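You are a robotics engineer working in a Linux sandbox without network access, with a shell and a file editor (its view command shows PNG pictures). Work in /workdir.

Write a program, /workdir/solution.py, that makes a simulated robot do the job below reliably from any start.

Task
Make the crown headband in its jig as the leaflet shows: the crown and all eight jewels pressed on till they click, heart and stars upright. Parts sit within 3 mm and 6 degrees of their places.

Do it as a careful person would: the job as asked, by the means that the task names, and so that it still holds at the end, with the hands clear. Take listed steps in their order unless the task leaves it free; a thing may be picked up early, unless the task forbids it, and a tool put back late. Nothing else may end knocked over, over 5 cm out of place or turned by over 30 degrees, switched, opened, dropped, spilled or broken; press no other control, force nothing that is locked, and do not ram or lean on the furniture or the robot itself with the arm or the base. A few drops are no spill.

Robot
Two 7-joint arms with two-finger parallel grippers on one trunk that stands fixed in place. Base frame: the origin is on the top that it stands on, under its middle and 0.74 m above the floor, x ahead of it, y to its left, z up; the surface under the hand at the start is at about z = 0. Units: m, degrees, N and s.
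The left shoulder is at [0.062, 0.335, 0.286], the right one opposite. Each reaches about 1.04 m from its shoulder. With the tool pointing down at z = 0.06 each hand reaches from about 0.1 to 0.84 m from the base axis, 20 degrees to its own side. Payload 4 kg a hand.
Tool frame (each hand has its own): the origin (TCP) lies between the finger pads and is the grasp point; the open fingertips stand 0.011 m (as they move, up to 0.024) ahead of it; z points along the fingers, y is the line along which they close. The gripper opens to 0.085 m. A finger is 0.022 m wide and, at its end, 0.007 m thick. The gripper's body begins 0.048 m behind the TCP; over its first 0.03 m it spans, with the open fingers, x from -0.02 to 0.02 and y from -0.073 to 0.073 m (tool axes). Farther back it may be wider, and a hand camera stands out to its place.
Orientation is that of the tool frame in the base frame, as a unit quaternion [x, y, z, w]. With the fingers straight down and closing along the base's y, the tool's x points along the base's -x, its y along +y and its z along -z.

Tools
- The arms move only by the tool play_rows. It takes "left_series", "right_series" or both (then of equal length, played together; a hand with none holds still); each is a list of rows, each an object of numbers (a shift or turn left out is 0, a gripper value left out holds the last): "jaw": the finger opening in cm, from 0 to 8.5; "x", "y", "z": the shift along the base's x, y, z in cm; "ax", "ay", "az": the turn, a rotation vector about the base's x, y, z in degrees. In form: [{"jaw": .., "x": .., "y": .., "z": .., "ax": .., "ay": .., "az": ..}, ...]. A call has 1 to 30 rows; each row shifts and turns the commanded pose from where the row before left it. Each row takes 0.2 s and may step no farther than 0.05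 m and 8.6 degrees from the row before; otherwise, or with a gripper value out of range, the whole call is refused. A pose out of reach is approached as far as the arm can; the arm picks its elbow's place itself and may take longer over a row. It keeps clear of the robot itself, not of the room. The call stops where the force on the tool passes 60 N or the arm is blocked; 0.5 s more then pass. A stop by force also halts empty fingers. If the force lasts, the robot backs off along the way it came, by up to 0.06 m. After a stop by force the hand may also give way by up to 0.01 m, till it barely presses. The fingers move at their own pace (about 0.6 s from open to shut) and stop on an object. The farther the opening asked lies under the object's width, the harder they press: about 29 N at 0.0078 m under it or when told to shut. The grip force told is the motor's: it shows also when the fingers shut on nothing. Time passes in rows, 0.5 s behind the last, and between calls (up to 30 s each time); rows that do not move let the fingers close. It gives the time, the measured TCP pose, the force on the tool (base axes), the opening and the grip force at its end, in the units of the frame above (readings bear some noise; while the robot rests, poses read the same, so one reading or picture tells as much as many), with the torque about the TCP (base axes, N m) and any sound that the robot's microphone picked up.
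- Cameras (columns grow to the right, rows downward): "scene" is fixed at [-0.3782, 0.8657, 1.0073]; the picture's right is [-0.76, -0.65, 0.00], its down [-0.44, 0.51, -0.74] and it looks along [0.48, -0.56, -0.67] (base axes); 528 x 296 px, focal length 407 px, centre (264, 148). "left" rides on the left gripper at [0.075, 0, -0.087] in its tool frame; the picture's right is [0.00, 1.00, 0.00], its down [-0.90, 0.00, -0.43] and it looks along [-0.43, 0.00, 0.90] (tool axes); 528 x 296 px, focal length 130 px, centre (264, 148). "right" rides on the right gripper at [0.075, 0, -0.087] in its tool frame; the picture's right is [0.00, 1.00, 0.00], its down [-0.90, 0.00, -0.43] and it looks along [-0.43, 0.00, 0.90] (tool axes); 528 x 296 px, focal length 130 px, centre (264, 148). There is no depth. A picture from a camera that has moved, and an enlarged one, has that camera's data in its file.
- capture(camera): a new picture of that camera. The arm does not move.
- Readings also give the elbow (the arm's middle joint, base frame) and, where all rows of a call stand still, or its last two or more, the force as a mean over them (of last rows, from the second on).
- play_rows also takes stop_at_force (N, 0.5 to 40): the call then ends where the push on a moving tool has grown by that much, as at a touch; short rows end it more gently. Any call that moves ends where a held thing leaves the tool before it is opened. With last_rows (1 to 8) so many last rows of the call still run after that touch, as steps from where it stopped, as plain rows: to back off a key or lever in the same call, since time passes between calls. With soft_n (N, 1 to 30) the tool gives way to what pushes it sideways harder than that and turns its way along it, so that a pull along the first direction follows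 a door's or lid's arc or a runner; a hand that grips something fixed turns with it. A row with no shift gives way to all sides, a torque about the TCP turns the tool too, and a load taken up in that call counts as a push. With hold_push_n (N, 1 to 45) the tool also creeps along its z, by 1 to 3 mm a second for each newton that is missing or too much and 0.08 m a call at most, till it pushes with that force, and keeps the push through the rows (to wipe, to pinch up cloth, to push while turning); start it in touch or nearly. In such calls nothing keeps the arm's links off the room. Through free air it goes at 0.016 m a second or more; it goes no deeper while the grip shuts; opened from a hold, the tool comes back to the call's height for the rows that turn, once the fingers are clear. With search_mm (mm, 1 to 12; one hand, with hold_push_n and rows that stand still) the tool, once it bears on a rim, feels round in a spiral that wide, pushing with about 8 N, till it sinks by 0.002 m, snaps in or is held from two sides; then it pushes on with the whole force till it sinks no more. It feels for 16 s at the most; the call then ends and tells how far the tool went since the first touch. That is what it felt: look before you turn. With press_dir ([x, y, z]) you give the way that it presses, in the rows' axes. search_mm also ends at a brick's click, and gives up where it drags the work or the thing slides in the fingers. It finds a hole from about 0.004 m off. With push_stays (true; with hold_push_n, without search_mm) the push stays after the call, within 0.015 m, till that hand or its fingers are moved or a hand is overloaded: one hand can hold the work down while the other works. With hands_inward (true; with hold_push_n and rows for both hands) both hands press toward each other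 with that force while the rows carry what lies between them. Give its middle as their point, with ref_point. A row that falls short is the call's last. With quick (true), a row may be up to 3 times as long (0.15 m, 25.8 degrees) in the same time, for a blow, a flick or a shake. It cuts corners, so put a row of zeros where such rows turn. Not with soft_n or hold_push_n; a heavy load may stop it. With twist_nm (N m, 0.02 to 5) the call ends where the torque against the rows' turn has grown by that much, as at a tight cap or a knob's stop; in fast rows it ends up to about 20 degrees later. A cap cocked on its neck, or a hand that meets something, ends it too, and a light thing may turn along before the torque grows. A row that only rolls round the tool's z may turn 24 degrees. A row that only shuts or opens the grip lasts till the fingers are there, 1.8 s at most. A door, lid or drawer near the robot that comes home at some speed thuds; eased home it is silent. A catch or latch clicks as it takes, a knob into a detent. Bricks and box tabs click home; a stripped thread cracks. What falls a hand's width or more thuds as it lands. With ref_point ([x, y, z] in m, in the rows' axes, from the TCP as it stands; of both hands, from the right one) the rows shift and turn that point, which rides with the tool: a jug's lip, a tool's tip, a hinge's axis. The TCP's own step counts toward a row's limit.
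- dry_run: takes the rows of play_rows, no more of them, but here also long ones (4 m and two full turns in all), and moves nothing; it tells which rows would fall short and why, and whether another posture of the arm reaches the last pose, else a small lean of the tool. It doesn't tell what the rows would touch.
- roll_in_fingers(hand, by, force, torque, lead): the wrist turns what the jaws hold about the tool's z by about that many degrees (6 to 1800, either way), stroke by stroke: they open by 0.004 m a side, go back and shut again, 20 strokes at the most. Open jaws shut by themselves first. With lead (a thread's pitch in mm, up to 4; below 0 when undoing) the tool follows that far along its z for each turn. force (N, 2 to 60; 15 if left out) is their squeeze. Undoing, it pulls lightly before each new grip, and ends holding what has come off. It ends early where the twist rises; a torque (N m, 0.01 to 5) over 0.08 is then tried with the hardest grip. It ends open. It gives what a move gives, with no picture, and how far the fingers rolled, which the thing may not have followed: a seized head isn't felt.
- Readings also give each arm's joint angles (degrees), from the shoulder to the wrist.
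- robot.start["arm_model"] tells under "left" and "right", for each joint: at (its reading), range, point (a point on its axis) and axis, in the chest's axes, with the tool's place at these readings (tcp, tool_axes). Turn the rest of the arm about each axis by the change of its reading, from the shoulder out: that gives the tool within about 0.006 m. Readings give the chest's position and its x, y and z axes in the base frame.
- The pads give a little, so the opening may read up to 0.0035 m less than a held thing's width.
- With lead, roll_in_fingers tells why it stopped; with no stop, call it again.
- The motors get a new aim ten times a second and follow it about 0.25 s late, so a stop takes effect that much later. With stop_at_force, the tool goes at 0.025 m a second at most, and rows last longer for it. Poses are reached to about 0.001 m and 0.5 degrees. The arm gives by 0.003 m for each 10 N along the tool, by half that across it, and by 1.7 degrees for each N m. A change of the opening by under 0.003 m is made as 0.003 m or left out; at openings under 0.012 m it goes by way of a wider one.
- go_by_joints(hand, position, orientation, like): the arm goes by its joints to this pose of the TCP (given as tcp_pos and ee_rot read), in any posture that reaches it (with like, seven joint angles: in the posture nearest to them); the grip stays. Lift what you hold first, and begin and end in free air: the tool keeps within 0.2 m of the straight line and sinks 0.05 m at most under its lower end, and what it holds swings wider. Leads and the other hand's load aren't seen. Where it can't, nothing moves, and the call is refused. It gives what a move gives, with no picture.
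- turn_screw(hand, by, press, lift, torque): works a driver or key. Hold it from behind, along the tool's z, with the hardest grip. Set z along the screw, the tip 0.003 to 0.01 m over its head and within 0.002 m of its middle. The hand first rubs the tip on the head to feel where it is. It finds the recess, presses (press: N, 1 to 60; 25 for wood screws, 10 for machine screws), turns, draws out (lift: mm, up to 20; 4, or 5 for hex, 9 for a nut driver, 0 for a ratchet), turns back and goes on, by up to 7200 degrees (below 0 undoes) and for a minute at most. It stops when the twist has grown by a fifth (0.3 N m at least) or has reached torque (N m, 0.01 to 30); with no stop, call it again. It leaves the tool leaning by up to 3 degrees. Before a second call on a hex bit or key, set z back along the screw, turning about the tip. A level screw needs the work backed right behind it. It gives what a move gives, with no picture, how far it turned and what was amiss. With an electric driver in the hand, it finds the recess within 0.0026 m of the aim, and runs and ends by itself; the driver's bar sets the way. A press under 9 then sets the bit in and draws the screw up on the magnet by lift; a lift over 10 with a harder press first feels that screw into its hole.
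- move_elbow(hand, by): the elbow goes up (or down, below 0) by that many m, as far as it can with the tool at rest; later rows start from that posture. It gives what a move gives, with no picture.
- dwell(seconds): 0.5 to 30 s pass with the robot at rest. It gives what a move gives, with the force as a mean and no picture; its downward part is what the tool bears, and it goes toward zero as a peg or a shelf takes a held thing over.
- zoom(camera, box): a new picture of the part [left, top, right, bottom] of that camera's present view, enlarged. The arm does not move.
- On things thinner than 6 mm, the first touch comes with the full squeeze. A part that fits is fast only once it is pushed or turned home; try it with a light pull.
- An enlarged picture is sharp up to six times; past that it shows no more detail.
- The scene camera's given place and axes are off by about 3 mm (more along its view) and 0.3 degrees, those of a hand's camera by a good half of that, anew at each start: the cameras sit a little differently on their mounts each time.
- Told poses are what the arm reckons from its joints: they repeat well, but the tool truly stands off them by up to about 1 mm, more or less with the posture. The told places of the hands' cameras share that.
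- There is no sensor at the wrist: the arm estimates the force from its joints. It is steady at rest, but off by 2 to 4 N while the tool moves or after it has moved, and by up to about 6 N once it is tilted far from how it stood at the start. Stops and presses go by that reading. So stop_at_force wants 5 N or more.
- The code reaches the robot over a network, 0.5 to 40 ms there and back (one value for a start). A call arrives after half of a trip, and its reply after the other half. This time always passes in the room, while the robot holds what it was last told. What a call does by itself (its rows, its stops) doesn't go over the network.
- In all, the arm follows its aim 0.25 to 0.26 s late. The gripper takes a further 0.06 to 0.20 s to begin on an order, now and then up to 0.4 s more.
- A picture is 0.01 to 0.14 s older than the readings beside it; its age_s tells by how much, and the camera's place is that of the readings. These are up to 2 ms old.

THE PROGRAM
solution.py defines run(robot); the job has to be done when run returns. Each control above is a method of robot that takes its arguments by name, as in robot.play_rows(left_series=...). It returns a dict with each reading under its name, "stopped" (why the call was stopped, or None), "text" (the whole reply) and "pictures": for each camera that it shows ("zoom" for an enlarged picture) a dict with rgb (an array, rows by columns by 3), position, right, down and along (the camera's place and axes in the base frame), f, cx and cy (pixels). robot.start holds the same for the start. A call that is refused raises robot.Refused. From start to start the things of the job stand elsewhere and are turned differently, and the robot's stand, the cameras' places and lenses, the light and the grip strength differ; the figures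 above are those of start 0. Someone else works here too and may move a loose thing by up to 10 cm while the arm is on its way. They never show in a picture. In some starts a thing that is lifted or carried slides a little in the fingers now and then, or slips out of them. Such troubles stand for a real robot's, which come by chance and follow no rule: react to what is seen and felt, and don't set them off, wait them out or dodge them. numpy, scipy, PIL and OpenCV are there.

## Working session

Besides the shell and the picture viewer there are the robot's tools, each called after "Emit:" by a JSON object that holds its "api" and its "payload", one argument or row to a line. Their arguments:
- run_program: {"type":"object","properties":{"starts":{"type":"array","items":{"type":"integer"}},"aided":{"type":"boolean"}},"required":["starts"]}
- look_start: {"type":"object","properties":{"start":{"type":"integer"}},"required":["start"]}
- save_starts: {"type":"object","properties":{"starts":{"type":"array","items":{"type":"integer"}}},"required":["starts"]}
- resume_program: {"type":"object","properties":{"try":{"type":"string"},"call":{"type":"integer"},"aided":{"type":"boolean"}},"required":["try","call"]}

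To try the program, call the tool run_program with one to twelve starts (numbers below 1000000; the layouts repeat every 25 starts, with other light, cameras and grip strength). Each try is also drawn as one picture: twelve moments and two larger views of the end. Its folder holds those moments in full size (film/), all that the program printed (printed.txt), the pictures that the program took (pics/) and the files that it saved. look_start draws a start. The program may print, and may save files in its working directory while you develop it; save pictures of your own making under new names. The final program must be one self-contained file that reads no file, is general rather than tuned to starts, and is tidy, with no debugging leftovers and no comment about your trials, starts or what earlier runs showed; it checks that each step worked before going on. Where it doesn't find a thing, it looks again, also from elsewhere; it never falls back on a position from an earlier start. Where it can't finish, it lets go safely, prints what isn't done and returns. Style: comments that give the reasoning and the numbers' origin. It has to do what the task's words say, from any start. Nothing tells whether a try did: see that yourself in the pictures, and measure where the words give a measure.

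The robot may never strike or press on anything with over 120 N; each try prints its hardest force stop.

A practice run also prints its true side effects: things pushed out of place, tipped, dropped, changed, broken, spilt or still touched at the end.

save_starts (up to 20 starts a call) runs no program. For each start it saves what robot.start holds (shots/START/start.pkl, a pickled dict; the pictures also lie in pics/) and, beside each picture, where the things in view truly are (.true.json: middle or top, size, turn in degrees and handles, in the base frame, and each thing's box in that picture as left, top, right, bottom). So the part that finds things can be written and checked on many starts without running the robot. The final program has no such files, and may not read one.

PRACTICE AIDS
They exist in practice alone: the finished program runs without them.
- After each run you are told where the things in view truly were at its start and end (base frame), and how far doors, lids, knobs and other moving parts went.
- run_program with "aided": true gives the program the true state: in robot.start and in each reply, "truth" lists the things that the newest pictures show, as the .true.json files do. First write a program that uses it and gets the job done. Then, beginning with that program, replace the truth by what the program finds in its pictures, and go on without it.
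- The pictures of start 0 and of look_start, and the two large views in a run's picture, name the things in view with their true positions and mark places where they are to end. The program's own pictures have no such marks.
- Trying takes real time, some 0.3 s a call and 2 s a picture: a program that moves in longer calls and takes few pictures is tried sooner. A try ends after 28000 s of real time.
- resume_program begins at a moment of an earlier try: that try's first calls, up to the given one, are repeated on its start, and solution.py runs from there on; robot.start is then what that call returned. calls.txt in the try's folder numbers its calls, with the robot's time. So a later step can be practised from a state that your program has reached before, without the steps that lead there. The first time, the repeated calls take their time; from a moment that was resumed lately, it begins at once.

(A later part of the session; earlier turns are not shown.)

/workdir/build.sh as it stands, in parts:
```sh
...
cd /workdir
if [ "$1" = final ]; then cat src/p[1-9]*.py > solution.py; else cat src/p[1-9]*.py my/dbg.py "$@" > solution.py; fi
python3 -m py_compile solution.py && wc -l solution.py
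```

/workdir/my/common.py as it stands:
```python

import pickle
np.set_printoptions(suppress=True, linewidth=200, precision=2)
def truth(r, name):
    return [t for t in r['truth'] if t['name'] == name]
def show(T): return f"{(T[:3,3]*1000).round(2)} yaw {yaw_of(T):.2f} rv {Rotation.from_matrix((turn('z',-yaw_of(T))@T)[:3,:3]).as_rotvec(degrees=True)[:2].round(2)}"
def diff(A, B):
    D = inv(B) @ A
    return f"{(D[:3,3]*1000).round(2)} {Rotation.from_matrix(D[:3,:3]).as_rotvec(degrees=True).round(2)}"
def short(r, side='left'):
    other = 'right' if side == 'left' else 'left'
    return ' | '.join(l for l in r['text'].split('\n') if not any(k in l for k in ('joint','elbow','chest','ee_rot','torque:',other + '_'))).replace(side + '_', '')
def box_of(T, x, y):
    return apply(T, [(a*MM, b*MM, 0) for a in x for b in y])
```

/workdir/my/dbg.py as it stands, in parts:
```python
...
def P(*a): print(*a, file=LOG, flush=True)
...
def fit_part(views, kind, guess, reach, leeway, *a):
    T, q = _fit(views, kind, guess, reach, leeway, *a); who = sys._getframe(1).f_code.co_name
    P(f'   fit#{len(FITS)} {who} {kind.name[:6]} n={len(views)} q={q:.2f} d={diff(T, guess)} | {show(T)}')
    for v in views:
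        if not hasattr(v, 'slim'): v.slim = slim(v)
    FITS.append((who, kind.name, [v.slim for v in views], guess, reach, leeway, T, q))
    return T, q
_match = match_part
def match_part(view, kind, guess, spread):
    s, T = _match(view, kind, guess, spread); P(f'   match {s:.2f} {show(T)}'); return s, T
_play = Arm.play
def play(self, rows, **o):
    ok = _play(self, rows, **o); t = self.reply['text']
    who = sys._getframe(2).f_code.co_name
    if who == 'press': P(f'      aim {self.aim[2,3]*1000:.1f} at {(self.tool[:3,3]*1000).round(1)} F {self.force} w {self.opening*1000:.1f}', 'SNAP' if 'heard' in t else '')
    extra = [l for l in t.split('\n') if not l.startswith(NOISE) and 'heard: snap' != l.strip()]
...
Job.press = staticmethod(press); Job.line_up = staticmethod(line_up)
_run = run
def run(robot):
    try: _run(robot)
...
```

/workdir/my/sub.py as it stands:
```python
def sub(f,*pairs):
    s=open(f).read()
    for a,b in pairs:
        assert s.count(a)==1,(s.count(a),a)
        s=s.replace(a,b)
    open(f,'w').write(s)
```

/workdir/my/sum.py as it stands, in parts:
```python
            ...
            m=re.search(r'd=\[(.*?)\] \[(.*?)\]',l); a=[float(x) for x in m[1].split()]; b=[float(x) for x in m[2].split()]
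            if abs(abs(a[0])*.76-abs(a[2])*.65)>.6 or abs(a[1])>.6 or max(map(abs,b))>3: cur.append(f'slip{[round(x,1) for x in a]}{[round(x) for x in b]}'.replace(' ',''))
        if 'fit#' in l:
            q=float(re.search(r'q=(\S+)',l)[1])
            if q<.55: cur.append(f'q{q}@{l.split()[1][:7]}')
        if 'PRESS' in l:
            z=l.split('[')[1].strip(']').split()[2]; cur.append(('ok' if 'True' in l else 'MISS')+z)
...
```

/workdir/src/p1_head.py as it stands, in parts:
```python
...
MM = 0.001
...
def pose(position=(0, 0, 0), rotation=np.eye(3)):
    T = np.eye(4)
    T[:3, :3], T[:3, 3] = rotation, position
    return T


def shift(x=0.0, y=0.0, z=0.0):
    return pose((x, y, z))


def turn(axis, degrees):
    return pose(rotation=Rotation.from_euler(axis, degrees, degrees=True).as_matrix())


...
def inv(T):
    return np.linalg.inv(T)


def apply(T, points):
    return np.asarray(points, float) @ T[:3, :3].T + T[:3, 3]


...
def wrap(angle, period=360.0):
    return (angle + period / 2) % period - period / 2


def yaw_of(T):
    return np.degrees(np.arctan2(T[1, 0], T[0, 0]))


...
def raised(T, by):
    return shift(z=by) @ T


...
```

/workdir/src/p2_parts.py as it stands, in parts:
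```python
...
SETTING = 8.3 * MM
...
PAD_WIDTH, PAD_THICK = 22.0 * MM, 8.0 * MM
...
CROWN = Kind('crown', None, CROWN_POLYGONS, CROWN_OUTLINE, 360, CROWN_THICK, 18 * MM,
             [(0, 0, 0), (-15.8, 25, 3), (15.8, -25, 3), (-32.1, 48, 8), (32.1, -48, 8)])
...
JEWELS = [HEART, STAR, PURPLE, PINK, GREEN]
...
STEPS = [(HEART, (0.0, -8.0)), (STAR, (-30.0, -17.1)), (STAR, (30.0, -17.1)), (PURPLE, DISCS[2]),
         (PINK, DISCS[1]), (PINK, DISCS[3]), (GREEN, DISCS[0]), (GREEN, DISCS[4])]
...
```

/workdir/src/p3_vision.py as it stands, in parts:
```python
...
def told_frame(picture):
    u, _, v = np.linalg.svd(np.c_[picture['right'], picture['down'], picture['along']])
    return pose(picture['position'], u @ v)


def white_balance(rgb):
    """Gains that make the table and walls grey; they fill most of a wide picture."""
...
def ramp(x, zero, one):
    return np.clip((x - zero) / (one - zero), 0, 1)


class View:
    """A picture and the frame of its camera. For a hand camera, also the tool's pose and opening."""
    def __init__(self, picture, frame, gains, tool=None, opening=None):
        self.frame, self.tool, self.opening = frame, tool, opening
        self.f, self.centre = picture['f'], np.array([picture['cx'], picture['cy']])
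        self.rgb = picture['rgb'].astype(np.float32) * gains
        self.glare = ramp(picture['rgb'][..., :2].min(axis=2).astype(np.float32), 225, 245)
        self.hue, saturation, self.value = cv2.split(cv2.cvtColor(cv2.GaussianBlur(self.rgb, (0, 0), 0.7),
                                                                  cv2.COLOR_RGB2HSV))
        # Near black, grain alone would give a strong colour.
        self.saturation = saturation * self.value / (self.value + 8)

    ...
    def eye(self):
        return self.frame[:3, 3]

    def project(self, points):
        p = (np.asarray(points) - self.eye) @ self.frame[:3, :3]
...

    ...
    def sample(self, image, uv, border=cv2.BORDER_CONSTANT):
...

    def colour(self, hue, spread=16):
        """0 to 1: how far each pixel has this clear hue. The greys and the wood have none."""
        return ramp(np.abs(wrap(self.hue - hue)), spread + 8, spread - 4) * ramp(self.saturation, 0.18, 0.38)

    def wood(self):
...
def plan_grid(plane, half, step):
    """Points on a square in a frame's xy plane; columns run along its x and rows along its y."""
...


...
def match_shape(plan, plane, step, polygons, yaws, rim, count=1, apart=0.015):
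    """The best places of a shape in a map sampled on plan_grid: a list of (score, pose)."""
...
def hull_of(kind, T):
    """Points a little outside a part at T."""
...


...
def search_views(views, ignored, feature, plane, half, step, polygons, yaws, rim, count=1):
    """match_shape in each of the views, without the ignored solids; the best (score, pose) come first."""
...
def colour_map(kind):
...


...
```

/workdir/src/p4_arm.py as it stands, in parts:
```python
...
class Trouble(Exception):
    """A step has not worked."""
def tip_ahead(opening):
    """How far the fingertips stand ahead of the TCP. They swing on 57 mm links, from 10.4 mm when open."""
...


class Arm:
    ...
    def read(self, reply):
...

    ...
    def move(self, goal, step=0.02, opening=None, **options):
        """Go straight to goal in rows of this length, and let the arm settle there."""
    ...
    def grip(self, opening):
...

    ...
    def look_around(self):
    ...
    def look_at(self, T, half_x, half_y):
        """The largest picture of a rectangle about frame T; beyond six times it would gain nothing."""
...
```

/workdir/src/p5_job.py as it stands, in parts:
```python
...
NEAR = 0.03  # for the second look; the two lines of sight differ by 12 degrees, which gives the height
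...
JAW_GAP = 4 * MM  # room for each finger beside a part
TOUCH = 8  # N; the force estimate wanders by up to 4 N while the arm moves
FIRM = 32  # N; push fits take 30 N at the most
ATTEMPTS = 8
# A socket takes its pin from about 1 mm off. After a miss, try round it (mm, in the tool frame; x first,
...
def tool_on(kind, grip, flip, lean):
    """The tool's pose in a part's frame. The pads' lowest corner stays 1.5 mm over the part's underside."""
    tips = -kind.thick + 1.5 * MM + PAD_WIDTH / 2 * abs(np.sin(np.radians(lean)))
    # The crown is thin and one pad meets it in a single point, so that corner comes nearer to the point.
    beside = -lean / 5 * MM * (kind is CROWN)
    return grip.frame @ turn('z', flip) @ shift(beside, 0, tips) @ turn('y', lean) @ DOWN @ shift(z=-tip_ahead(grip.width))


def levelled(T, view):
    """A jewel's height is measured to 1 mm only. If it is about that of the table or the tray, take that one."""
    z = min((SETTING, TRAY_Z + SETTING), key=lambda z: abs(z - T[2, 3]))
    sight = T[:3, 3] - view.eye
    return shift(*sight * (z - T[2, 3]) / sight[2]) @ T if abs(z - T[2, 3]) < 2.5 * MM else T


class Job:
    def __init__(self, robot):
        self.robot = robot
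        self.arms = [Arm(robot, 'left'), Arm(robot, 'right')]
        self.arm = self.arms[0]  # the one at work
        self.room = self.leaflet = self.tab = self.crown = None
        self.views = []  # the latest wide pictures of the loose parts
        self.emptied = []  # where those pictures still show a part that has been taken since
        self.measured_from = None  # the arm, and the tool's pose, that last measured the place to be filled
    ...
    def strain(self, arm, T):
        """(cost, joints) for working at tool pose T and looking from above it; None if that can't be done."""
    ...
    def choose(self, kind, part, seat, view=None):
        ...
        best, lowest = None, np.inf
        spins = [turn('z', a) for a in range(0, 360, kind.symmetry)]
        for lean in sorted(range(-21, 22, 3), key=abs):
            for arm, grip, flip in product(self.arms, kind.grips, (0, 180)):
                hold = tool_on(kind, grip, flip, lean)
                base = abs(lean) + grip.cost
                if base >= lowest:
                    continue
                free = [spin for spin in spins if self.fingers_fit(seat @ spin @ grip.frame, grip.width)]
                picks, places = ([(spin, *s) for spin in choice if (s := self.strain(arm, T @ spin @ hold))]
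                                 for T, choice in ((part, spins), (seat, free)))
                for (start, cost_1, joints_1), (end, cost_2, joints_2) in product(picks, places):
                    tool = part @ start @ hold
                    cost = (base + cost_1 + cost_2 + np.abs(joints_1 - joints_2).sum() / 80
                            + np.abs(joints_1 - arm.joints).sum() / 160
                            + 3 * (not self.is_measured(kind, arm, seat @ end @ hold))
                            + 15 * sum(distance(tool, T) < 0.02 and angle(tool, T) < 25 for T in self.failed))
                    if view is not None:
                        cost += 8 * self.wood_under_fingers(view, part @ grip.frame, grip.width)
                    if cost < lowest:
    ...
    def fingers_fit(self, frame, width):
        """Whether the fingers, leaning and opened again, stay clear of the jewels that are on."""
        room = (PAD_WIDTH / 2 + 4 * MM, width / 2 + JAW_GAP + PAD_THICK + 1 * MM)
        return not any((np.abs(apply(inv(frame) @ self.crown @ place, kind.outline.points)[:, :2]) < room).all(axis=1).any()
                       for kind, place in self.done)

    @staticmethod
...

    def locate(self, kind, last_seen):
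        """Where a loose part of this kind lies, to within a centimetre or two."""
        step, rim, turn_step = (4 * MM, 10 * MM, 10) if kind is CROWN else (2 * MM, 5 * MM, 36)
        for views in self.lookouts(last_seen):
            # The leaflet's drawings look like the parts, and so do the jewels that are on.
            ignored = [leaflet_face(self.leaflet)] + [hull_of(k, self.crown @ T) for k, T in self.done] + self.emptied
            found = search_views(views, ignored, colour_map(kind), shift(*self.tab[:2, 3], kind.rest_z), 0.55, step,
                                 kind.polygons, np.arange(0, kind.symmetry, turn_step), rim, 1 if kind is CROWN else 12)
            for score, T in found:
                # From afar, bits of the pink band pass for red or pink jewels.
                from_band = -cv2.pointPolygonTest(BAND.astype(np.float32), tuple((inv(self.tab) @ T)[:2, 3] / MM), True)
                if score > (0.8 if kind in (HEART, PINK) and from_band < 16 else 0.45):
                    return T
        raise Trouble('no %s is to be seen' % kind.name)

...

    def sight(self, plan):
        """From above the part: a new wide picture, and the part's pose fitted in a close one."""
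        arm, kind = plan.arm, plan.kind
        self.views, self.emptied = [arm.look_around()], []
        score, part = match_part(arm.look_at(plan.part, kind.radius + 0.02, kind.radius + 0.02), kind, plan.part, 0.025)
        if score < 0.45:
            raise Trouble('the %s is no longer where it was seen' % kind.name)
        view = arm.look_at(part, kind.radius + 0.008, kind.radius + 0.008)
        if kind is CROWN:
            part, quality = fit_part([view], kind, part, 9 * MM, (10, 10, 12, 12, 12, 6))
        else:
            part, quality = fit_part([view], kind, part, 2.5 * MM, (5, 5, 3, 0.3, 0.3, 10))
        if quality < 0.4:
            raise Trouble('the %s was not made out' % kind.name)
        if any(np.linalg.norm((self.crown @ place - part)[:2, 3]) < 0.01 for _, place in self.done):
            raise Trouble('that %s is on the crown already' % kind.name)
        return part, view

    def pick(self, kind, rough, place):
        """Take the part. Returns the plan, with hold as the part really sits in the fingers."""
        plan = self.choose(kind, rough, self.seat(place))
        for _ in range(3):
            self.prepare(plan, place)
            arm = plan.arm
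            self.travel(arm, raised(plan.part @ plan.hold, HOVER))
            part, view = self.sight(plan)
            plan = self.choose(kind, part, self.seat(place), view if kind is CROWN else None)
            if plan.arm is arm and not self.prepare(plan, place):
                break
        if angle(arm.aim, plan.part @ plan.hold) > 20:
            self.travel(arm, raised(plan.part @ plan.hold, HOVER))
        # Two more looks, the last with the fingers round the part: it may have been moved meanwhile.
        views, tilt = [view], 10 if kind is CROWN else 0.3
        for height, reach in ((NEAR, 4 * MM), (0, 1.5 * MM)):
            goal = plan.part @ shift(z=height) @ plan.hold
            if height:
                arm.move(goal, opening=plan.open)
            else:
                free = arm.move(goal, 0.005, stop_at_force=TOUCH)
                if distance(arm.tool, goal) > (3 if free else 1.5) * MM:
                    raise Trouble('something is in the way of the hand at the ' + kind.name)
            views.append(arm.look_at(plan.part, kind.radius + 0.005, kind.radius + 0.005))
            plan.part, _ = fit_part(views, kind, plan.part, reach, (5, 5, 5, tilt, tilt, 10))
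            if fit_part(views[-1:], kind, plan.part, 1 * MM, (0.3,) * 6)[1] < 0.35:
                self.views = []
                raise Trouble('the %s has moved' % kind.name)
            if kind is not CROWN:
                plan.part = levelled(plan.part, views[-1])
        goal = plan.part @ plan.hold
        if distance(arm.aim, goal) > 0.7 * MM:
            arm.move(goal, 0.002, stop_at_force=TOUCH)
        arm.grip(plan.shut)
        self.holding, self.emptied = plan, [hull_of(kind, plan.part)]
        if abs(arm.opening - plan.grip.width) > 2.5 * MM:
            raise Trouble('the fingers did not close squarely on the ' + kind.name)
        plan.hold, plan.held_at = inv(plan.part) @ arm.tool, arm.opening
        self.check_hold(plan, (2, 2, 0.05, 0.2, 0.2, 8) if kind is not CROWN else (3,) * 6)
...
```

View /workdir/pics/a.png

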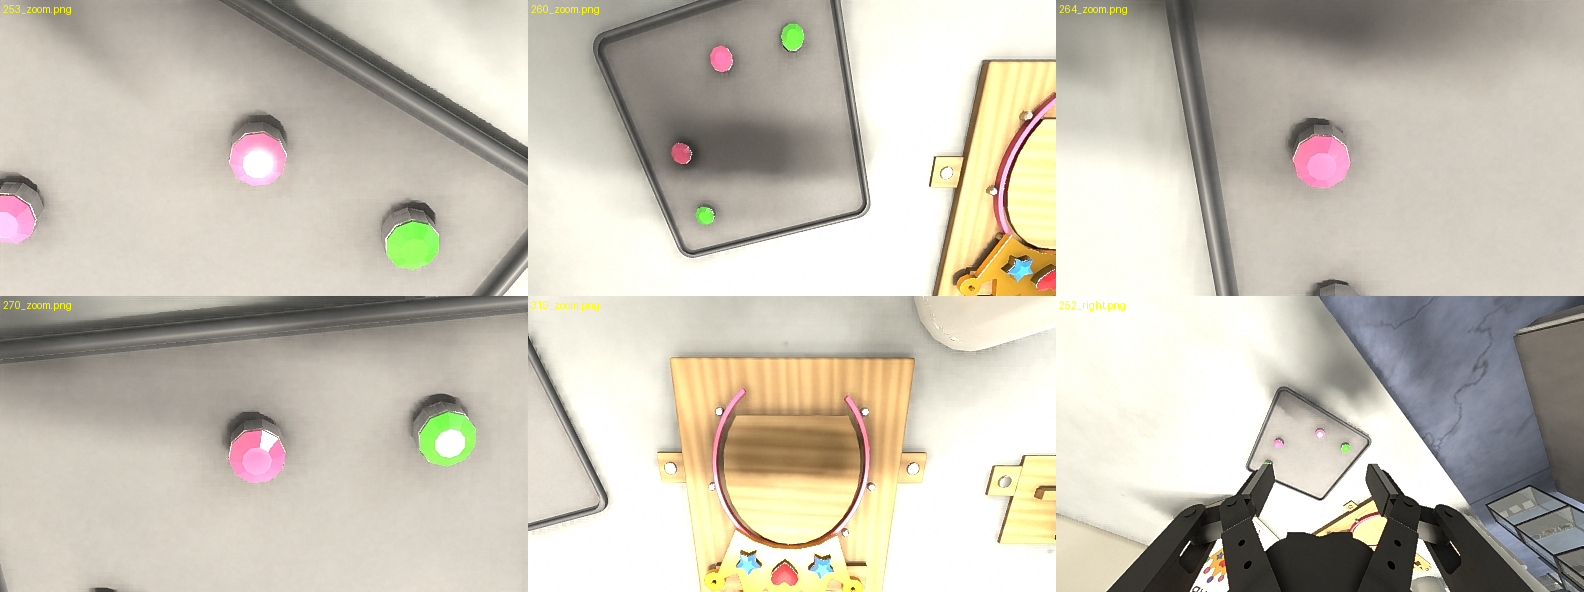

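```bash
cd /workdir && cat > /tmp/t.py <<'EOF'
exec(open('/workdir/my/lv.py').read())
import json
def load(run,n):
    f=glob.glob(f'/workdir/runs/{run}/pics/{n:03d}_*.png')[0]; j=json.load(open(f[:-3]+'json')); return np.array(Image.open(f).convert('RGB')),j
w,_=load('023_start121',252); g=white_balance(w); print(g)
for n,(x,y) in ((253,(258,158)),(264,(265,161)),(270,(257,160))):
    im,j=load('023_start121',n); j['rgb']=im; v=View(j,np.eye(4),g)
    Y,X=np.mgrid[:296,:528]; m=(X-x)**2+(Y-y)**2<24**2
    print(n,np.percentile(v.hue[m],[5,25,50,75,95]).round(),np.percentile(v.saturation[m],[5,25,50,75,95]).round(2),np.median(im[m],axis=0))
# all purple/blue/red sights in this and other runs
for run in sorted(glob.glob('/workdir/runs/02[03]_*')):
    F=pickle.load(open(run+'/fits.pkl','rb')); o={}
    for f in F:
        if f[0]=='sight' and f[1]!='crown' and f[7]>.8:
            d=f[2][0]; v=View(dict(rgb=d['rgb'],f=d['f'],cx=d['centre'][0],cy=d['centre'][1]),d['frame'],np.ones(3,np.float32))
            uv=v.project(plan_grid(f[6]@shift(z=.002),.004,.0005)); h=v.sample(v.hue,uv); s=v.sample(v.saturation,uv)
            k={k.name:k for k in JEWELS}[f[1]]
            o.setdefault(f[1][:3],[]).append(f"{np.median(wrap(h-k.hue)):.0f}/{np.median(s):.2f}/{np.median(v.sample(v.value,uv)):.0f}")
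    print(run[-3:],*[k+' '+x[0] for k,x in o.items()],sep=' | ')
EOF
python3 /tmp/t.py
```

```text
[0.97 0.99 1.04]
253 [223. 225. 289. 320. 327.] [0.06 0.07 0.18 0.29 0.38] [255. 208. 243.]
264 [311. 315. 320. 331. 334.] [0.29 0.32 0.34 0.43 0.46] [255. 162. 210.]
270 [225. 308. 315. 327. 335.] [0.06 0.28 0.33 0.42 0.47] [255. 165. 217.]
100 | red -0/0.78/146 | blu 2/0.67/115 | pur -3/0.57/157 | pin 1/0.57/202 | gre -3/0.67/134
101 | red -1/0.79/188 | blu 1/0.29/245 | pur -4/0.46/174 | pin -1/0.55/228 | gre -2/0.63/195
102 | red -1/0.76/193 | blu 2/0.69/155 | pur -5/0.48/166 | pin 2/0.47/204 | gre -3/0.61/123
103 | red -1/0.78/170 | blu 1/0.72/174 | pur -4/0.56/125 | pin 2/0.56/167 | gre -2/0.64/136
104 | red -1/0.78/150 | blu 3/0.42/241 | pur -4/0.52/178 | pin 0/0.55/212 | gre -2/0.65/152
105
106 | red -1/0.75/147 | blu 10/0.12/199 | pur -4/0.46/148 | pin 1/0.49/211 | gre -1/0.64/146
107 | red -1/0.78/197 | blu 2/0.61/222 | pur -4/0.48/187 | pin -89/0.03/252 | gre -2/0.59/177
108 | red -1/0.78/208 | blu 1/0.64/234 | pur -5/0.40/189 | pin -79/0.07/251 | gre -3/0.65/180
109 | red -0/0.76/151 | blu -28/0.05/255 | pur -6/0.33/195 | pin 1/0.53/209 | gre -2/0.65/168
110 | red -1/0.77/162 | blu -28/0.04/255 | pur -5/0.38/225 | pin -5/0.19/233 | gre -3/0.57/194
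111 | red -1/0.77/199 | blu 0/0.67/220 | pur -5/0.56/151 | pin -1/0.56/200 | gre -3/0.64/177
105 | red -1/0.79/145 | blu 2/0.58/210 | pur -3/0.21/215 | pin 0/0.56/208 | gre -2/0.62/171
109 | red -1/0.75/157 | blu -15/0.08/255 | pur -6/0.31/208 | pin 1/0.54/201 | gre -2/0.65/163
112 | red -1/0.79/232 | blu -0/0.51/250 | pur -4/0.55/175 | pin -5/0.49/255 | gre -2/0.64/217
113 | red -1/0.81/177 | blu -0/0.74/189 | pur -4/0.47/171 | pin 0/0.51/199 | gre -3/0.66/170
114 | red -1/0.77/182 | blu 1/0.67/208 | pur -5/0.42/178 | pin 2/0.42/215 | gre -2/0.49/183
115 | red -1/0.77/170 | blu 3/0.57/211 | pur -5/0.48/188 | pin 0/0.56/210 | gre -2/0.62/183
116 | red -1/0.77/197 | blu 0/0.72/201 | pur -3/0.54/185 | pin 1/0.54/196 | gre -2/0.63/143
117 | red -1/0.76/182 | blu 2/0.71/147 | pur -4/0.51/158 | pin 1/0.57/197 | gre -3/0.61/101
118 | red -1/0.79/183 | blu 1/0.74/137 | pur -3/0.52/160 | pin -0/0.53/211 | gre -2/0.67/138
119 | red 1/0.42/228 | blu 2/0.63/208 | pur -4/0.56/148 | pin 1/0.56/187 | gre -3/0.65/161
120 | red -1/0.79/157 | blu 12/0.05/247 | pur -5/0.42/220 | pin -11/0.10/246 | gre -2/0.54/229
121 | red -1/0.77/231 | blu -9/0.04/255 | pur 3/0.22/255 | pin -5/0.49/246 | gre -7/0.60/250
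```

```bash
cd /workdir && cat > /tmp/e.py <<'EOF'
import sys; sys.path.insert(0,'my')
from sub import sub
sub('src/p3_vision.py',
("""        self.glare = ramp(picture['rgb'][..., :2].min(axis=2).astype(np.float32), 225, 245)
""","""        self.glare = ramp(picture['rgb'][..., :2].min(axis=2).astype(np.float32), 225, 245)
        self.clipped = ramp(picture['rgb'].max(axis=2).astype(np.float32), 238, 250)
"""),
("""    def colour(self, hue, spread=16):
        \"\"\"0 to 1: how far each pixel has this clear hue. The greys and the wood have none.\"\"\"
        return ramp(np.abs(wrap(self.hue - hue)), spread + 8, spread - 4) * ramp(self.saturation, 0.18, 0.38)
""","""    def colour(self, hue):
        \"\"\"0 to 1: how far each pixel has this clear hue. The greys and the wood have none.

        Overexposure pales a colour and moves its hue on, away from the nearest of red, green and
        blue; purple is allowed 12 degrees, or it would meet pink. A glint within a colour counts too.
        \"\"\"
        drift = min(wrap(hue, 120), 12) * self.clipped / 2
        off = np.abs(wrap(self.hue - hue - drift)) - np.abs(drift)
        share = ramp(off, 24, 12) * ramp(self.saturation * (1 + 0.4 * self.clipped), 0.18, 0.38)
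        return np.maximum(share, ndimage.binary_fill_holes(share > 0.3) & (share <= 0.3))
"""),
("""def match_part(view, kind, guess, spread):
    \"\"\"The best (score, pose) of a part within about spread of the guess, at any turn.\"\"\"
    step, rim = (2 * MM, 8 * MM) if kind is CROWN else (0.7 * MM, 3 * MM)
    plane = guess @ turn('z', -yaw_of(guess))
    plan = view.sample(colour_map(kind)(view).astype(np.float32), view.project(plan_grid(plane, kind.radius + spread, step)))
    return match_shape(plan, plane, step, kind.polygons, np.arange(0, kind.symmetry, 6), rim)[0]
""","""def match_part(view, kind, guess, spread, ignored=()):
    \"\"\"The best (score, pose) of a part within about spread of the guess, at any turn.\"\"\"
    step, rim = (2 * MM, 8 * MM) if kind is CROWN else (0.7 * MM, 3 * MM)
    return search_views([view], ignored, colour_map(kind), guess @ turn('z', -yaw_of(guess)), kind.radius + spread, step,
                        kind.polygons, np.arange(0, kind.symmetry, 6), rim)[0]


def at_height(T, z, view):
    \"\"\"T moved along the line of sight to this height.\"\"\"
    sight = T[:3, 3] - view.eye
    return pose(sight * (z - T[2, 3]) / sight[2]) @ T
"""))
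s=open('src/p5_job.py').read()
a=s.index('def levelled('); b=s.index('class Job:')
s=s[:a]+s[b:]
a=s.index('    def sight(self, plan):'); b=s.index('    def pick(self')
s=s[:a]+'''    def sight(self, plan):
        """From above the part: a new wide picture, and the part's pose fitted in a close one."""
        arm, kind = plan.arm, plan.kind
        self.views, self.emptied = [arm.look_around()], []
        view = arm.look_at(plan.part, kind.radius + 0.025, kind.radius + 0.025)
        score, part = match_part(view, kind, plan.part, 0.03, self.seated())
        if score < 0.3:
            raise Trouble('the %s is no longer where it was seen' % kind.name)
        view = arm.look_at(part, kind.radius + 0.008, kind.radius + 0.008)
        if kind is CROWN:
            fits = [fit_part([view], kind, T, 9 * MM, (10, 10, 12, 12, 12, 6)) for T in (part, plan.part)]
        else:
            # A jewel that has slipped out may lie on the jig or on the crown; its apparent size tells.
            starts = [match_part(view, kind, at_height(part, z, view), 0.005)[1] for z in (kind.rest_z, 0.024, 0.036)]
            fits = [fit_part([view], kind, T, 2.5 * MM, (5, 5, 3, 0.3, 0.3, 10)) for T in starts]
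        part, quality = max(fits, key=lambda fit: fit[1] + 0.1 * (fit is fits[0]))
        if quality < 0.4:
            raise Trouble('the %s was not made out' % kind.name)
        return part, view

    @staticmethod
    def feel_height(plan, view):
        """Pictures give a jewel's height to 3 mm only, so the open fingertips feel for what it stands on."""
        arm, height = plan.arm, (plan.part @ plan.hold)[2, 3]
        lag = (arm.tool - arm.aim)[2, 3]
        for depth in (2.5 * MM, 5 * MM):
            arm.move(raised(arm.aim, height - TIP_GAP - depth - arm.aim[2, 3]), 0.002)
            if (arm.tool - arm.aim)[2, 3] > lag + 1.3 * MM:
                corners = apply(arm.tool, [(side * PAD_WIDTH / 2, 0, tip_ahead(arm.opening)) for side in (-1, 1)])
                plan.part = at_height(plan.part, corners[:, 2].min() + SETTING, view)
                break
        arm.move(raised(arm.aim, (plan.part @ plan.hold - arm.aim)[2, 3]))

'''+s[b:]
open('src/p5_job.py','w').write(s)
sub('src/p5_job.py',
("TOUCH = 8 ","TIP_GAP = 1.5 * MM  # the fingertips stay this far over a part's underside\nTOUCH = 8 "),
("ATTEMPTS = 8","ATTEMPTS = 10"),
("""    \"\"\"The tool's pose in a part's frame. The pads' lowest corner stays 1.5 mm over the part's underside.\"\"\"
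    tips = -kind.thick + 1.5 * MM +""","""    \"\"\"The tool's pose in a part's frame. Where it leans, TIP_GAP holds for the pads' lower corner.\"\"\"
    tips = -kind.thick + TIP_GAP +"""),
("""                free = [spin for spin in spins if self.fingers_fit(seat @ spin @ grip.frame, grip.width)]
                picks, places = ([(spin, *s) for spin in choice if (s := self.strain(arm, T @ spin @ hold))]
                                 for T, choice in ((part, spins), (seat, free)))
""","""                picks, places = ([(spin, *s) for spin in spins if self.fingers_fit(T @ spin @ grip.frame, grip.width)
                                  and (s := self.strain(arm, T @ spin @ hold))] for T in (part, seat))
"""),
("""        \"\"\"Whether the fingers, leaning and opened again, stay clear of the jewels that are on.\"\"\"
        room = (PAD_WIDTH / 2 + 4 * MM, width / 2 + JAW_GAP + PAD_THICK + 1 * MM)
        return not any((np.abs(apply(inv(frame) @ self.crown @ place, kind.outline.points)[:, :2]) < room).all(axis=1).any()
                       for kind, place in self.done)
""","""        \"\"\"Whether the fingers, leaning and open, stay clear of the crown's studs and of the jewels that are on.\"\"\"
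        if self.crown is None:
            return True
        points = [[(x * MM, y * MM, 0) for _, (x, y) in STEPS]] + [apply(T, kind.outline.points) for kind, T in self.done]
        x, y, _ = np.abs(apply(inv(frame) @ self.crown, np.concatenate(points))).T
        beside = (y > width / 2 - 2 * MM) & (y < width / 2 + JAW_GAP + PAD_THICK + 1 * MM)
        return not (beside & (x < PAD_WIDTH / 2 + 4 * MM)).any()
"""),
("""    def locate(self, kind, last_seen):
""","""    def seated(self):
        return [hull_of(kind, self.crown @ place) for kind, place in self.done]

    def locate(self, kind, last_seen):
"""),
("[hull_of(k, self.crown @ T) for k, T in self.done] + self.emptied","self.seated() + self.emptied"),
("""        for height, reach in ((NEAR, 4 * MM), (0, 1.5 * MM)):
            goal = plan.part @ shift(z=height) @ plan.hold
            if height:
""","""        for height, reach in ((NEAR, 4 * MM), (0 if kind is CROWN else 2.5 * MM, 1.5 * MM)):
            goal = plan.part @ shift(z=height) @ plan.hold
            if height == NEAR:
"""),
("""            if kind is not CROWN:
                plan.part = levelled(plan.part, views[-1])
        goal =""","""        if kind is not CROWN:
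            self.feel_height(plan, views[-1])
        goal ="""),
)
sub('my/dbg.py',
("def match_part(view, kind, guess, spread):\n    s, T = _match(view, kind, guess, spread);","def match_part(view, kind, guess, spread, *a):\n    s, T = _match(view, kind, guess, spread, *a);"),
("_run = run\n","""_feel = Job.feel_height
def feel_height(plan, view):
    z = plan.part[2, 3]; _feel(plan, view); P(f'   felt {plan.part[2,3]*1000:.1f} (seen {z*1000:.1f}) tool over goal {(plan.arm.tool - plan.part @ plan.hold)[2,3]*1000:.1f}')
Job.feel_height = staticmethod(feel_height)
_run = run
"""))
sub('my/sum.py',("            if q<.55: cur","            if q<.55 and 'sight' not in l: cur"),
("        if 'PRESS' in l:","        if l.startswith('   felt'): m=l.replace(')','').split(); cur.append(f'f{m[1]}/{float(m[3])-float(m[1]):+.1f}')\n        if 'PRESS' in l:"),
("abs(a[1])>.6 or max(map(abs,b))>3:","abs(a[1])>1 or max(map(abs,b))>6:"),(">.6 or abs(a[1])",">1 or abs(a[1])"))
EOF
python3 /tmp/e.py && ./build.sh && cat > /tmp/t.py <<'EOF'
exec(open('/workdir/my/lv.py').read())
import json
def load(run,n):
    f=glob.glob(f'/workdir/runs/{run}/pics/{n:03d}_*.png')[0]; j=json.load(open(f[:-3]+'json')); j['rgb']=np.array(Image.open(f).convert('RGB')); return j
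g=white_balance(load('023_start121',252)['rgb'])
for n,xy in ((253,(.373,-.573)),(264,(.443,-.555)),(270,(.374,-.572))):
    j=load('023_start121',n); v=View(j,told_frame(j),g)
    print(n,[round(match_part(v,k,shift(*xy,.0123),.01)[0],2) for k in JEWELS], v.colour(340).dtype)
EOF
python3 /tmp/t.py; cat my/t3.py | head -30
```

```text
1399 solution.py
253 [0.0, 0.0, 0.07, 0.38, 0.0] float32
264 [0.02, 0.0, 0.0, 0.92, 0.0] float32
270 [0.03, 0.0, 0.0, 0.78, 0.0] float32
exec(open('/workdir/my/lv.py').read()); exec(open('/workdir/my/truth.py').read())
import time
def e(A,B):
    if A is None: return None
    d=inv(B)@A; return f"({d[0,3]*1000:.0f},{d[1,3]*1000:.0f},{yaw_of(d):.0f})"
for name,n,V in surveys():
    t=time.time(); tab=find_tab(V[1:]); 
    print(name,e(tab,true_tab(n)),end=' ')
    for vs in (V,V[1:],V[:1]): print(e(find_leaflet(vs,tab),true_leaf(n)),end=' | ')
    print(round(time.time()-t,1))
```

```bash
cd /workdir && ls && wc -l src/*.py && cat src/p1_head.py src/p2_parts.py
```

```text
__pycache__
build.sh
my
pics
runs
shots
solution.py
src
start0
   89 src/p1_head.py
  148 src/p2_parts.py
  373 src/p3_vision.py
  177 src/p4_arm.py
  535 src/p5_job.py
 1322 total
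"""Make the crown headband in its jig: the crown first, then the heart, the stars and the round jewels.

The hand cameras are calibrated on their own finger pads. Each part is found by its colour and
then measured by fitting its known outline to the edges in enlarged pictures: where it lies, how
it sits in the fingers, and where it has to go. A part counts as done when it has clicked and is
seen in its place. Lengths are in metres and angles in degrees unless a name says otherwise.
"""
from itertools import product

import cv2
import numpy as np
from scipy import ndimage
from scipy.optimize import least_squares
from scipy.spatial.transform import Rotation

MM = 0.001


# ---------------------------------------------------------------------------------------------
# Poses, as 4 x 4 matrices
# ---------------------------------------------------------------------------------------------

def pose(position=(0, 0, 0), rotation=np.eye(3)):
    T = np.eye(4)
    T[:3, :3], T[:3, 3] = rotation, position
    return T


def shift(x=0.0, y=0.0, z=0.0):
    return pose((x, y, z))


def turn(axis, degrees):
    return pose(rotation=Rotation.from_euler(axis, degrees, degrees=True).as_matrix())


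def nudge(step):
    """The pose for three shifts and a rotation vector in radians."""
    return pose(step[:3], Rotation.from_rotvec(step[3:]).as_matrix())


def inv(T):
    return np.linalg.inv(T)


def apply(T, points):
    return np.asarray(points, float) @ T[:3, :3].T + T[:3, 3]


def unit(v):
    return v / np.linalg.norm(v, axis=-1, keepdims=True)


def wrap(angle, period=360.0):
    return (angle + period / 2) % period - period / 2


def yaw_of(T):
    return np.degrees(np.arctan2(T[1, 0], T[0, 0]))


def tilt_of(T):
    return np.degrees(np.arccos(np.clip(T[2, 2], -1, 1)))


def turn_between(A, B):
    """Rotation vector in degrees and base axes that takes A's orientation to B's."""
    return Rotation.from_matrix(B[:3, :3] @ A[:3, :3].T).as_rotvec(degrees=True)


def flat(x, y, z, yaw):
    return shift(x, y, z) @ turn('z', yaw)


def raised(T, by):
    return shift(z=by) @ T


def distance(A, B):
    return np.linalg.norm(A[:3, 3] - B[:3, 3])


def angle(A, B):
    return np.linalg.norm(turn_between(A, B))


# The fingers straight down, closing along y, with the camera on the -x side.
DOWN = turn('y', 180)

# ---------------------------------------------------------------------------------------------
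# The parts' shapes, measured in rectified close-ups. In each part's frame y points to its top
# as the leaflet draws it, z out of its face, and the outline lies in z = 0.
# ---------------------------------------------------------------------------------------------

class Outline:
    """Points along edges, each with the edge's direction and the direction out of the shape."""

    def __init__(self, points, along, outward):
        self.points, self.along, self.outward = (np.array(a, float) for a in (points, along, outward))

    @classmethod
    def of_polygon(cls, corners, spacing, margin):
        """Corners in mm, anticlockwise; a margin is left at each corner, where edges blur together."""
        points, along = [], []
        for a, b in zip(corners, np.roll(corners, -1, axis=0)):
            length = np.linalg.norm(b - a)
            count = max(1, round((length - 2 * margin) / spacing))
            for s in margin + (np.arange(count) + 0.5) / count * (length - 2 * margin):
                points.append([*(a + (b - a) * s / length), 0])
                along.append([*((b - a) / length), 0])
        return cls(np.array(points) * MM, along, np.cross(along, [0, 0, 1]))

    def where(self, keep):
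        return Outline(self.points[keep], self.along[keep], self.outward[keep])

    def hollow(self):
        return Outline(self.points, self.along, -self.outward)

    def __add__(self, other):
        return Outline(np.r_[self.points, other.points], np.r_[self.along, other.along],
                       np.r_[self.outward, other.outward])


def mirrored(right_half):
    """The polygon that is symmetric about x = 0, from its right half listed bottom to top."""
    return np.array(right_half + [(-x, y) for x, y in right_half[::-1] if x], float)


def ring(radii, count, centre=(0, 0)):
    """A regular polygon with a corner at the top; with two radii, a star."""
    a = np.radians(90 + 360 * np.arange(count) / count)
    return np.resize(radii, count)[:, None] * np.c_[np.cos(a), np.sin(a)] + centre


# The crown: a plate with five spikes, each ending in a disc. Its frame lies in the top face.
DISCS = [(-60.0, 5.8), (-32.0, 23.8), (0.0, 37.0), (32.0, 23.8), (60.0, 5.8)]
DISC_RADIUS = 8.85
CROWN_ARC_Y = -28.5
CROWN_BODY = mirrored([(10.0, CROWN_ARC_Y), (26.6, -33.2), (41.1, -42.3), DISCS[4], (40.2, -3.8),
                       DISCS[3], (15.0, 9.5), DISCS[2]])
CROWN_POLYGONS = [CROWN_BODY] + [ring(DISC_RADIUS, 24, c) for c in DISCS]
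CROWN_THICK, PEGS = 7.0 * MM, 7.0 * MM
BETWEEN_PEGS = (0, -18.0 * MM, 0)


def crown_outline():
    body = Outline.of_polygon(CROWN_BODY, 1.6, 1.5)
    from_discs = np.linalg.norm(body.points[:, None, :2] / MM - DISCS, axis=2).min(axis=1)
    outline = body.where(from_discs > DISC_RADIUS + 1.5)
    for corners in CROWN_POLYGONS[1:]:
        disc = Outline.of_polygon(corners, 3, 0)
        depth = [cv2.pointPolygonTest(CROWN_BODY.astype(np.float32), tuple(p[:2] / MM), True) for p in disc.points]
        outline += disc.where(np.array(depth) < -1.5)
    return outline


CROWN_OUTLINE = crown_outline()

# The band's tab. Its frame lies in the top face, midway between the two holes.
TAB_Z = 20.0 * MM
HOLE_X = 15.0
TAB_CORNERS = mirrored([(24.0, -8.0), (24.0, 7.0)])
HOLES = [ring(3.05, 16, (x, 0)) for x in (-HOLE_X, HOLE_X)]
BAND = mirrored([(0, -11.5), (16, -14), (31, -22), (45, -37), (54, -57), (56, -78), (52, -100), (41, -123),
                 (44, -125), (55, -102), (60, -78), (57.5, -56), (48, -35), (33, -19), (17, -10.5), (0, -8)])


def tab_outline():
    rim = Outline.of_polygon(TAB_CORNERS, 1.0, 1.5)
    outline = rim.where(rim.outward[:, 1] > -0.5)  # the lower side runs into the band
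    for corners in HOLES:
        outline += Outline.of_polygon(corners, 2, 0).hollow()
    return outline


TAB_OUTLINE = tab_outline()
BAND_HUE = 338
# Where the crown's frame lies when its pegs are home in the holes.
CROWN_SEAT = shift(y=-BETWEEN_PEGS[1], z=7.5 * MM)

# A jewel is a faceted stone on an upright silver setting. Its frame lies over the socket,
# level with the stone's rim; the polygons are that rim.
SETTING = 8.3 * MM
STONE = 3.7 * MM
STUD = 3.7 * MM  # how far a stud of the crown goes into the socket
TRAY_Z = 4.0 * MM
PAD_WIDTH, PAD_THICK = 22.0 * MM, 8.0 * MM

class Grip:
    """The pads laid against a shape: they close along its y turned by angle, across mm to the side."""

    def __init__(self, polygons, angle, across=0.0, cost=0.0):
        edge = np.concatenate([Outline.of_polygon(p, 0.2, 0).points for p in polygons])
        x, y, _ = apply(turn('z', -angle), edge).T
        y = y[np.abs(x - across * MM) < PAD_WIDTH / 2]
        self.width, self.cost = np.ptp(y), cost
        self.frame = turn('z', angle) @ shift(across * MM, y.min() + self.width / 2)


class Kind:
    """A kind of part. Its sides go down by thick; rest_z is its frame's usual height at the start."""

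    def __init__(self, name, hue, polygons, outline, symmetry, thick, rest_z, grips):
        self.name, self.hue, self.polygons, self.outline = name, hue, polygons, outline
        self.symmetry, self.thick, self.rest_z = symmetry, thick, rest_z
        self.grips = [Grip(polygons, *grip) for grip in grips]
        self.radius = np.linalg.norm(outline.points, axis=1).max()


def jewel(name, hue, corners, symmetry, grips):
    return Kind(name, hue, [corners], Outline.of_polygon(corners, 0.6, 0.7), symmetry, SETTING, TRAY_Z + SETTING, grips)


# Each spike of the crown stands square on a piece of its arc, which gives five grips. The outer
# ones cost more: the crown tends to pivot in them when it is pressed.
CROWN = Kind('crown', None, CROWN_POLYGONS, CROWN_OUTLINE, 360, CROWN_THICK, 18 * MM,
             [(0, 0, 0), (-15.8, 25, 3), (15.8, -25, 3), (-32.1, 48, 8), (32.1, -48, 8)])
# The jewels are held point against two points, or by a flat: either way they can't turn.
HEART = jewel('red heart', 358, mirrored([(0, -11.8), (6.0, -6.8), (10.6, -1.05), (11.75, 3.75), (9.3, 8.6),
                                          (4.85, 9.4), (0, 5.6)]), 360, [(0,), (51.3, 0, 6), (-51.3, 0, 6)])
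STAR = jewel('blue star', 212, ring((11.3, 6.3), 10), 72, [(0,)])
PURPLE, PINK, GREEN = (jewel(name + ' round jewel', hue, ring(7.7, 10), 36, [(18,)])
                       for name, hue in (('purple', 268), ('pink', 340), ('green', 110)))
JEWELS = [HEART, STAR, PURPLE, PINK, GREEN]

# The leaflet's steps 3, 4 and 5 in their order: which jewel goes on which stud of the crown (mm).
STEPS = [(HEART, (0.0, -8.0)), (STAR, (-30.0, -17.1)), (STAR, (30.0, -17.1)), (PURPLE, DISCS[2]),
         (PINK, DISCS[1]), (PINK, DISCS[3]), (GREEN, DISCS[0]), (GREEN, DISCS[4])]

# The leaflet stands like an easel. Its frame lies in the middle of its front bottom edge, with y
# pointing back. It is known by where its face is coloured and where blank (mm across, mm up).
LEAFLET_HALF_WIDTH, LEAFLET_HEIGHT, LEAFLET_DEPTH, LEAFLET_SLOPE = 0.21, 0.265, 0.195, 60.0
LEAFLET_COLOURED = [(-148, 228), (-48, 214), (15, 178), (45, 175), (80, 170), (52, 203), (158, 215), (88, 258),
                    (190, 258), (-150, 75), (-40, 98), (-8, 92), (128, 87), (-140, 131)]
LEAFLET_BLANK = [(-152, 185), (-57, 168), (147, 168), (-160, 32), (-35, 42), (128, 42), (-90, 110), (35, 50),
                 (75, 70), (185, 70), (-70, 255), (30, 245), (135, 288), (60, 20), (-90, 20), (190, 20)]
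```

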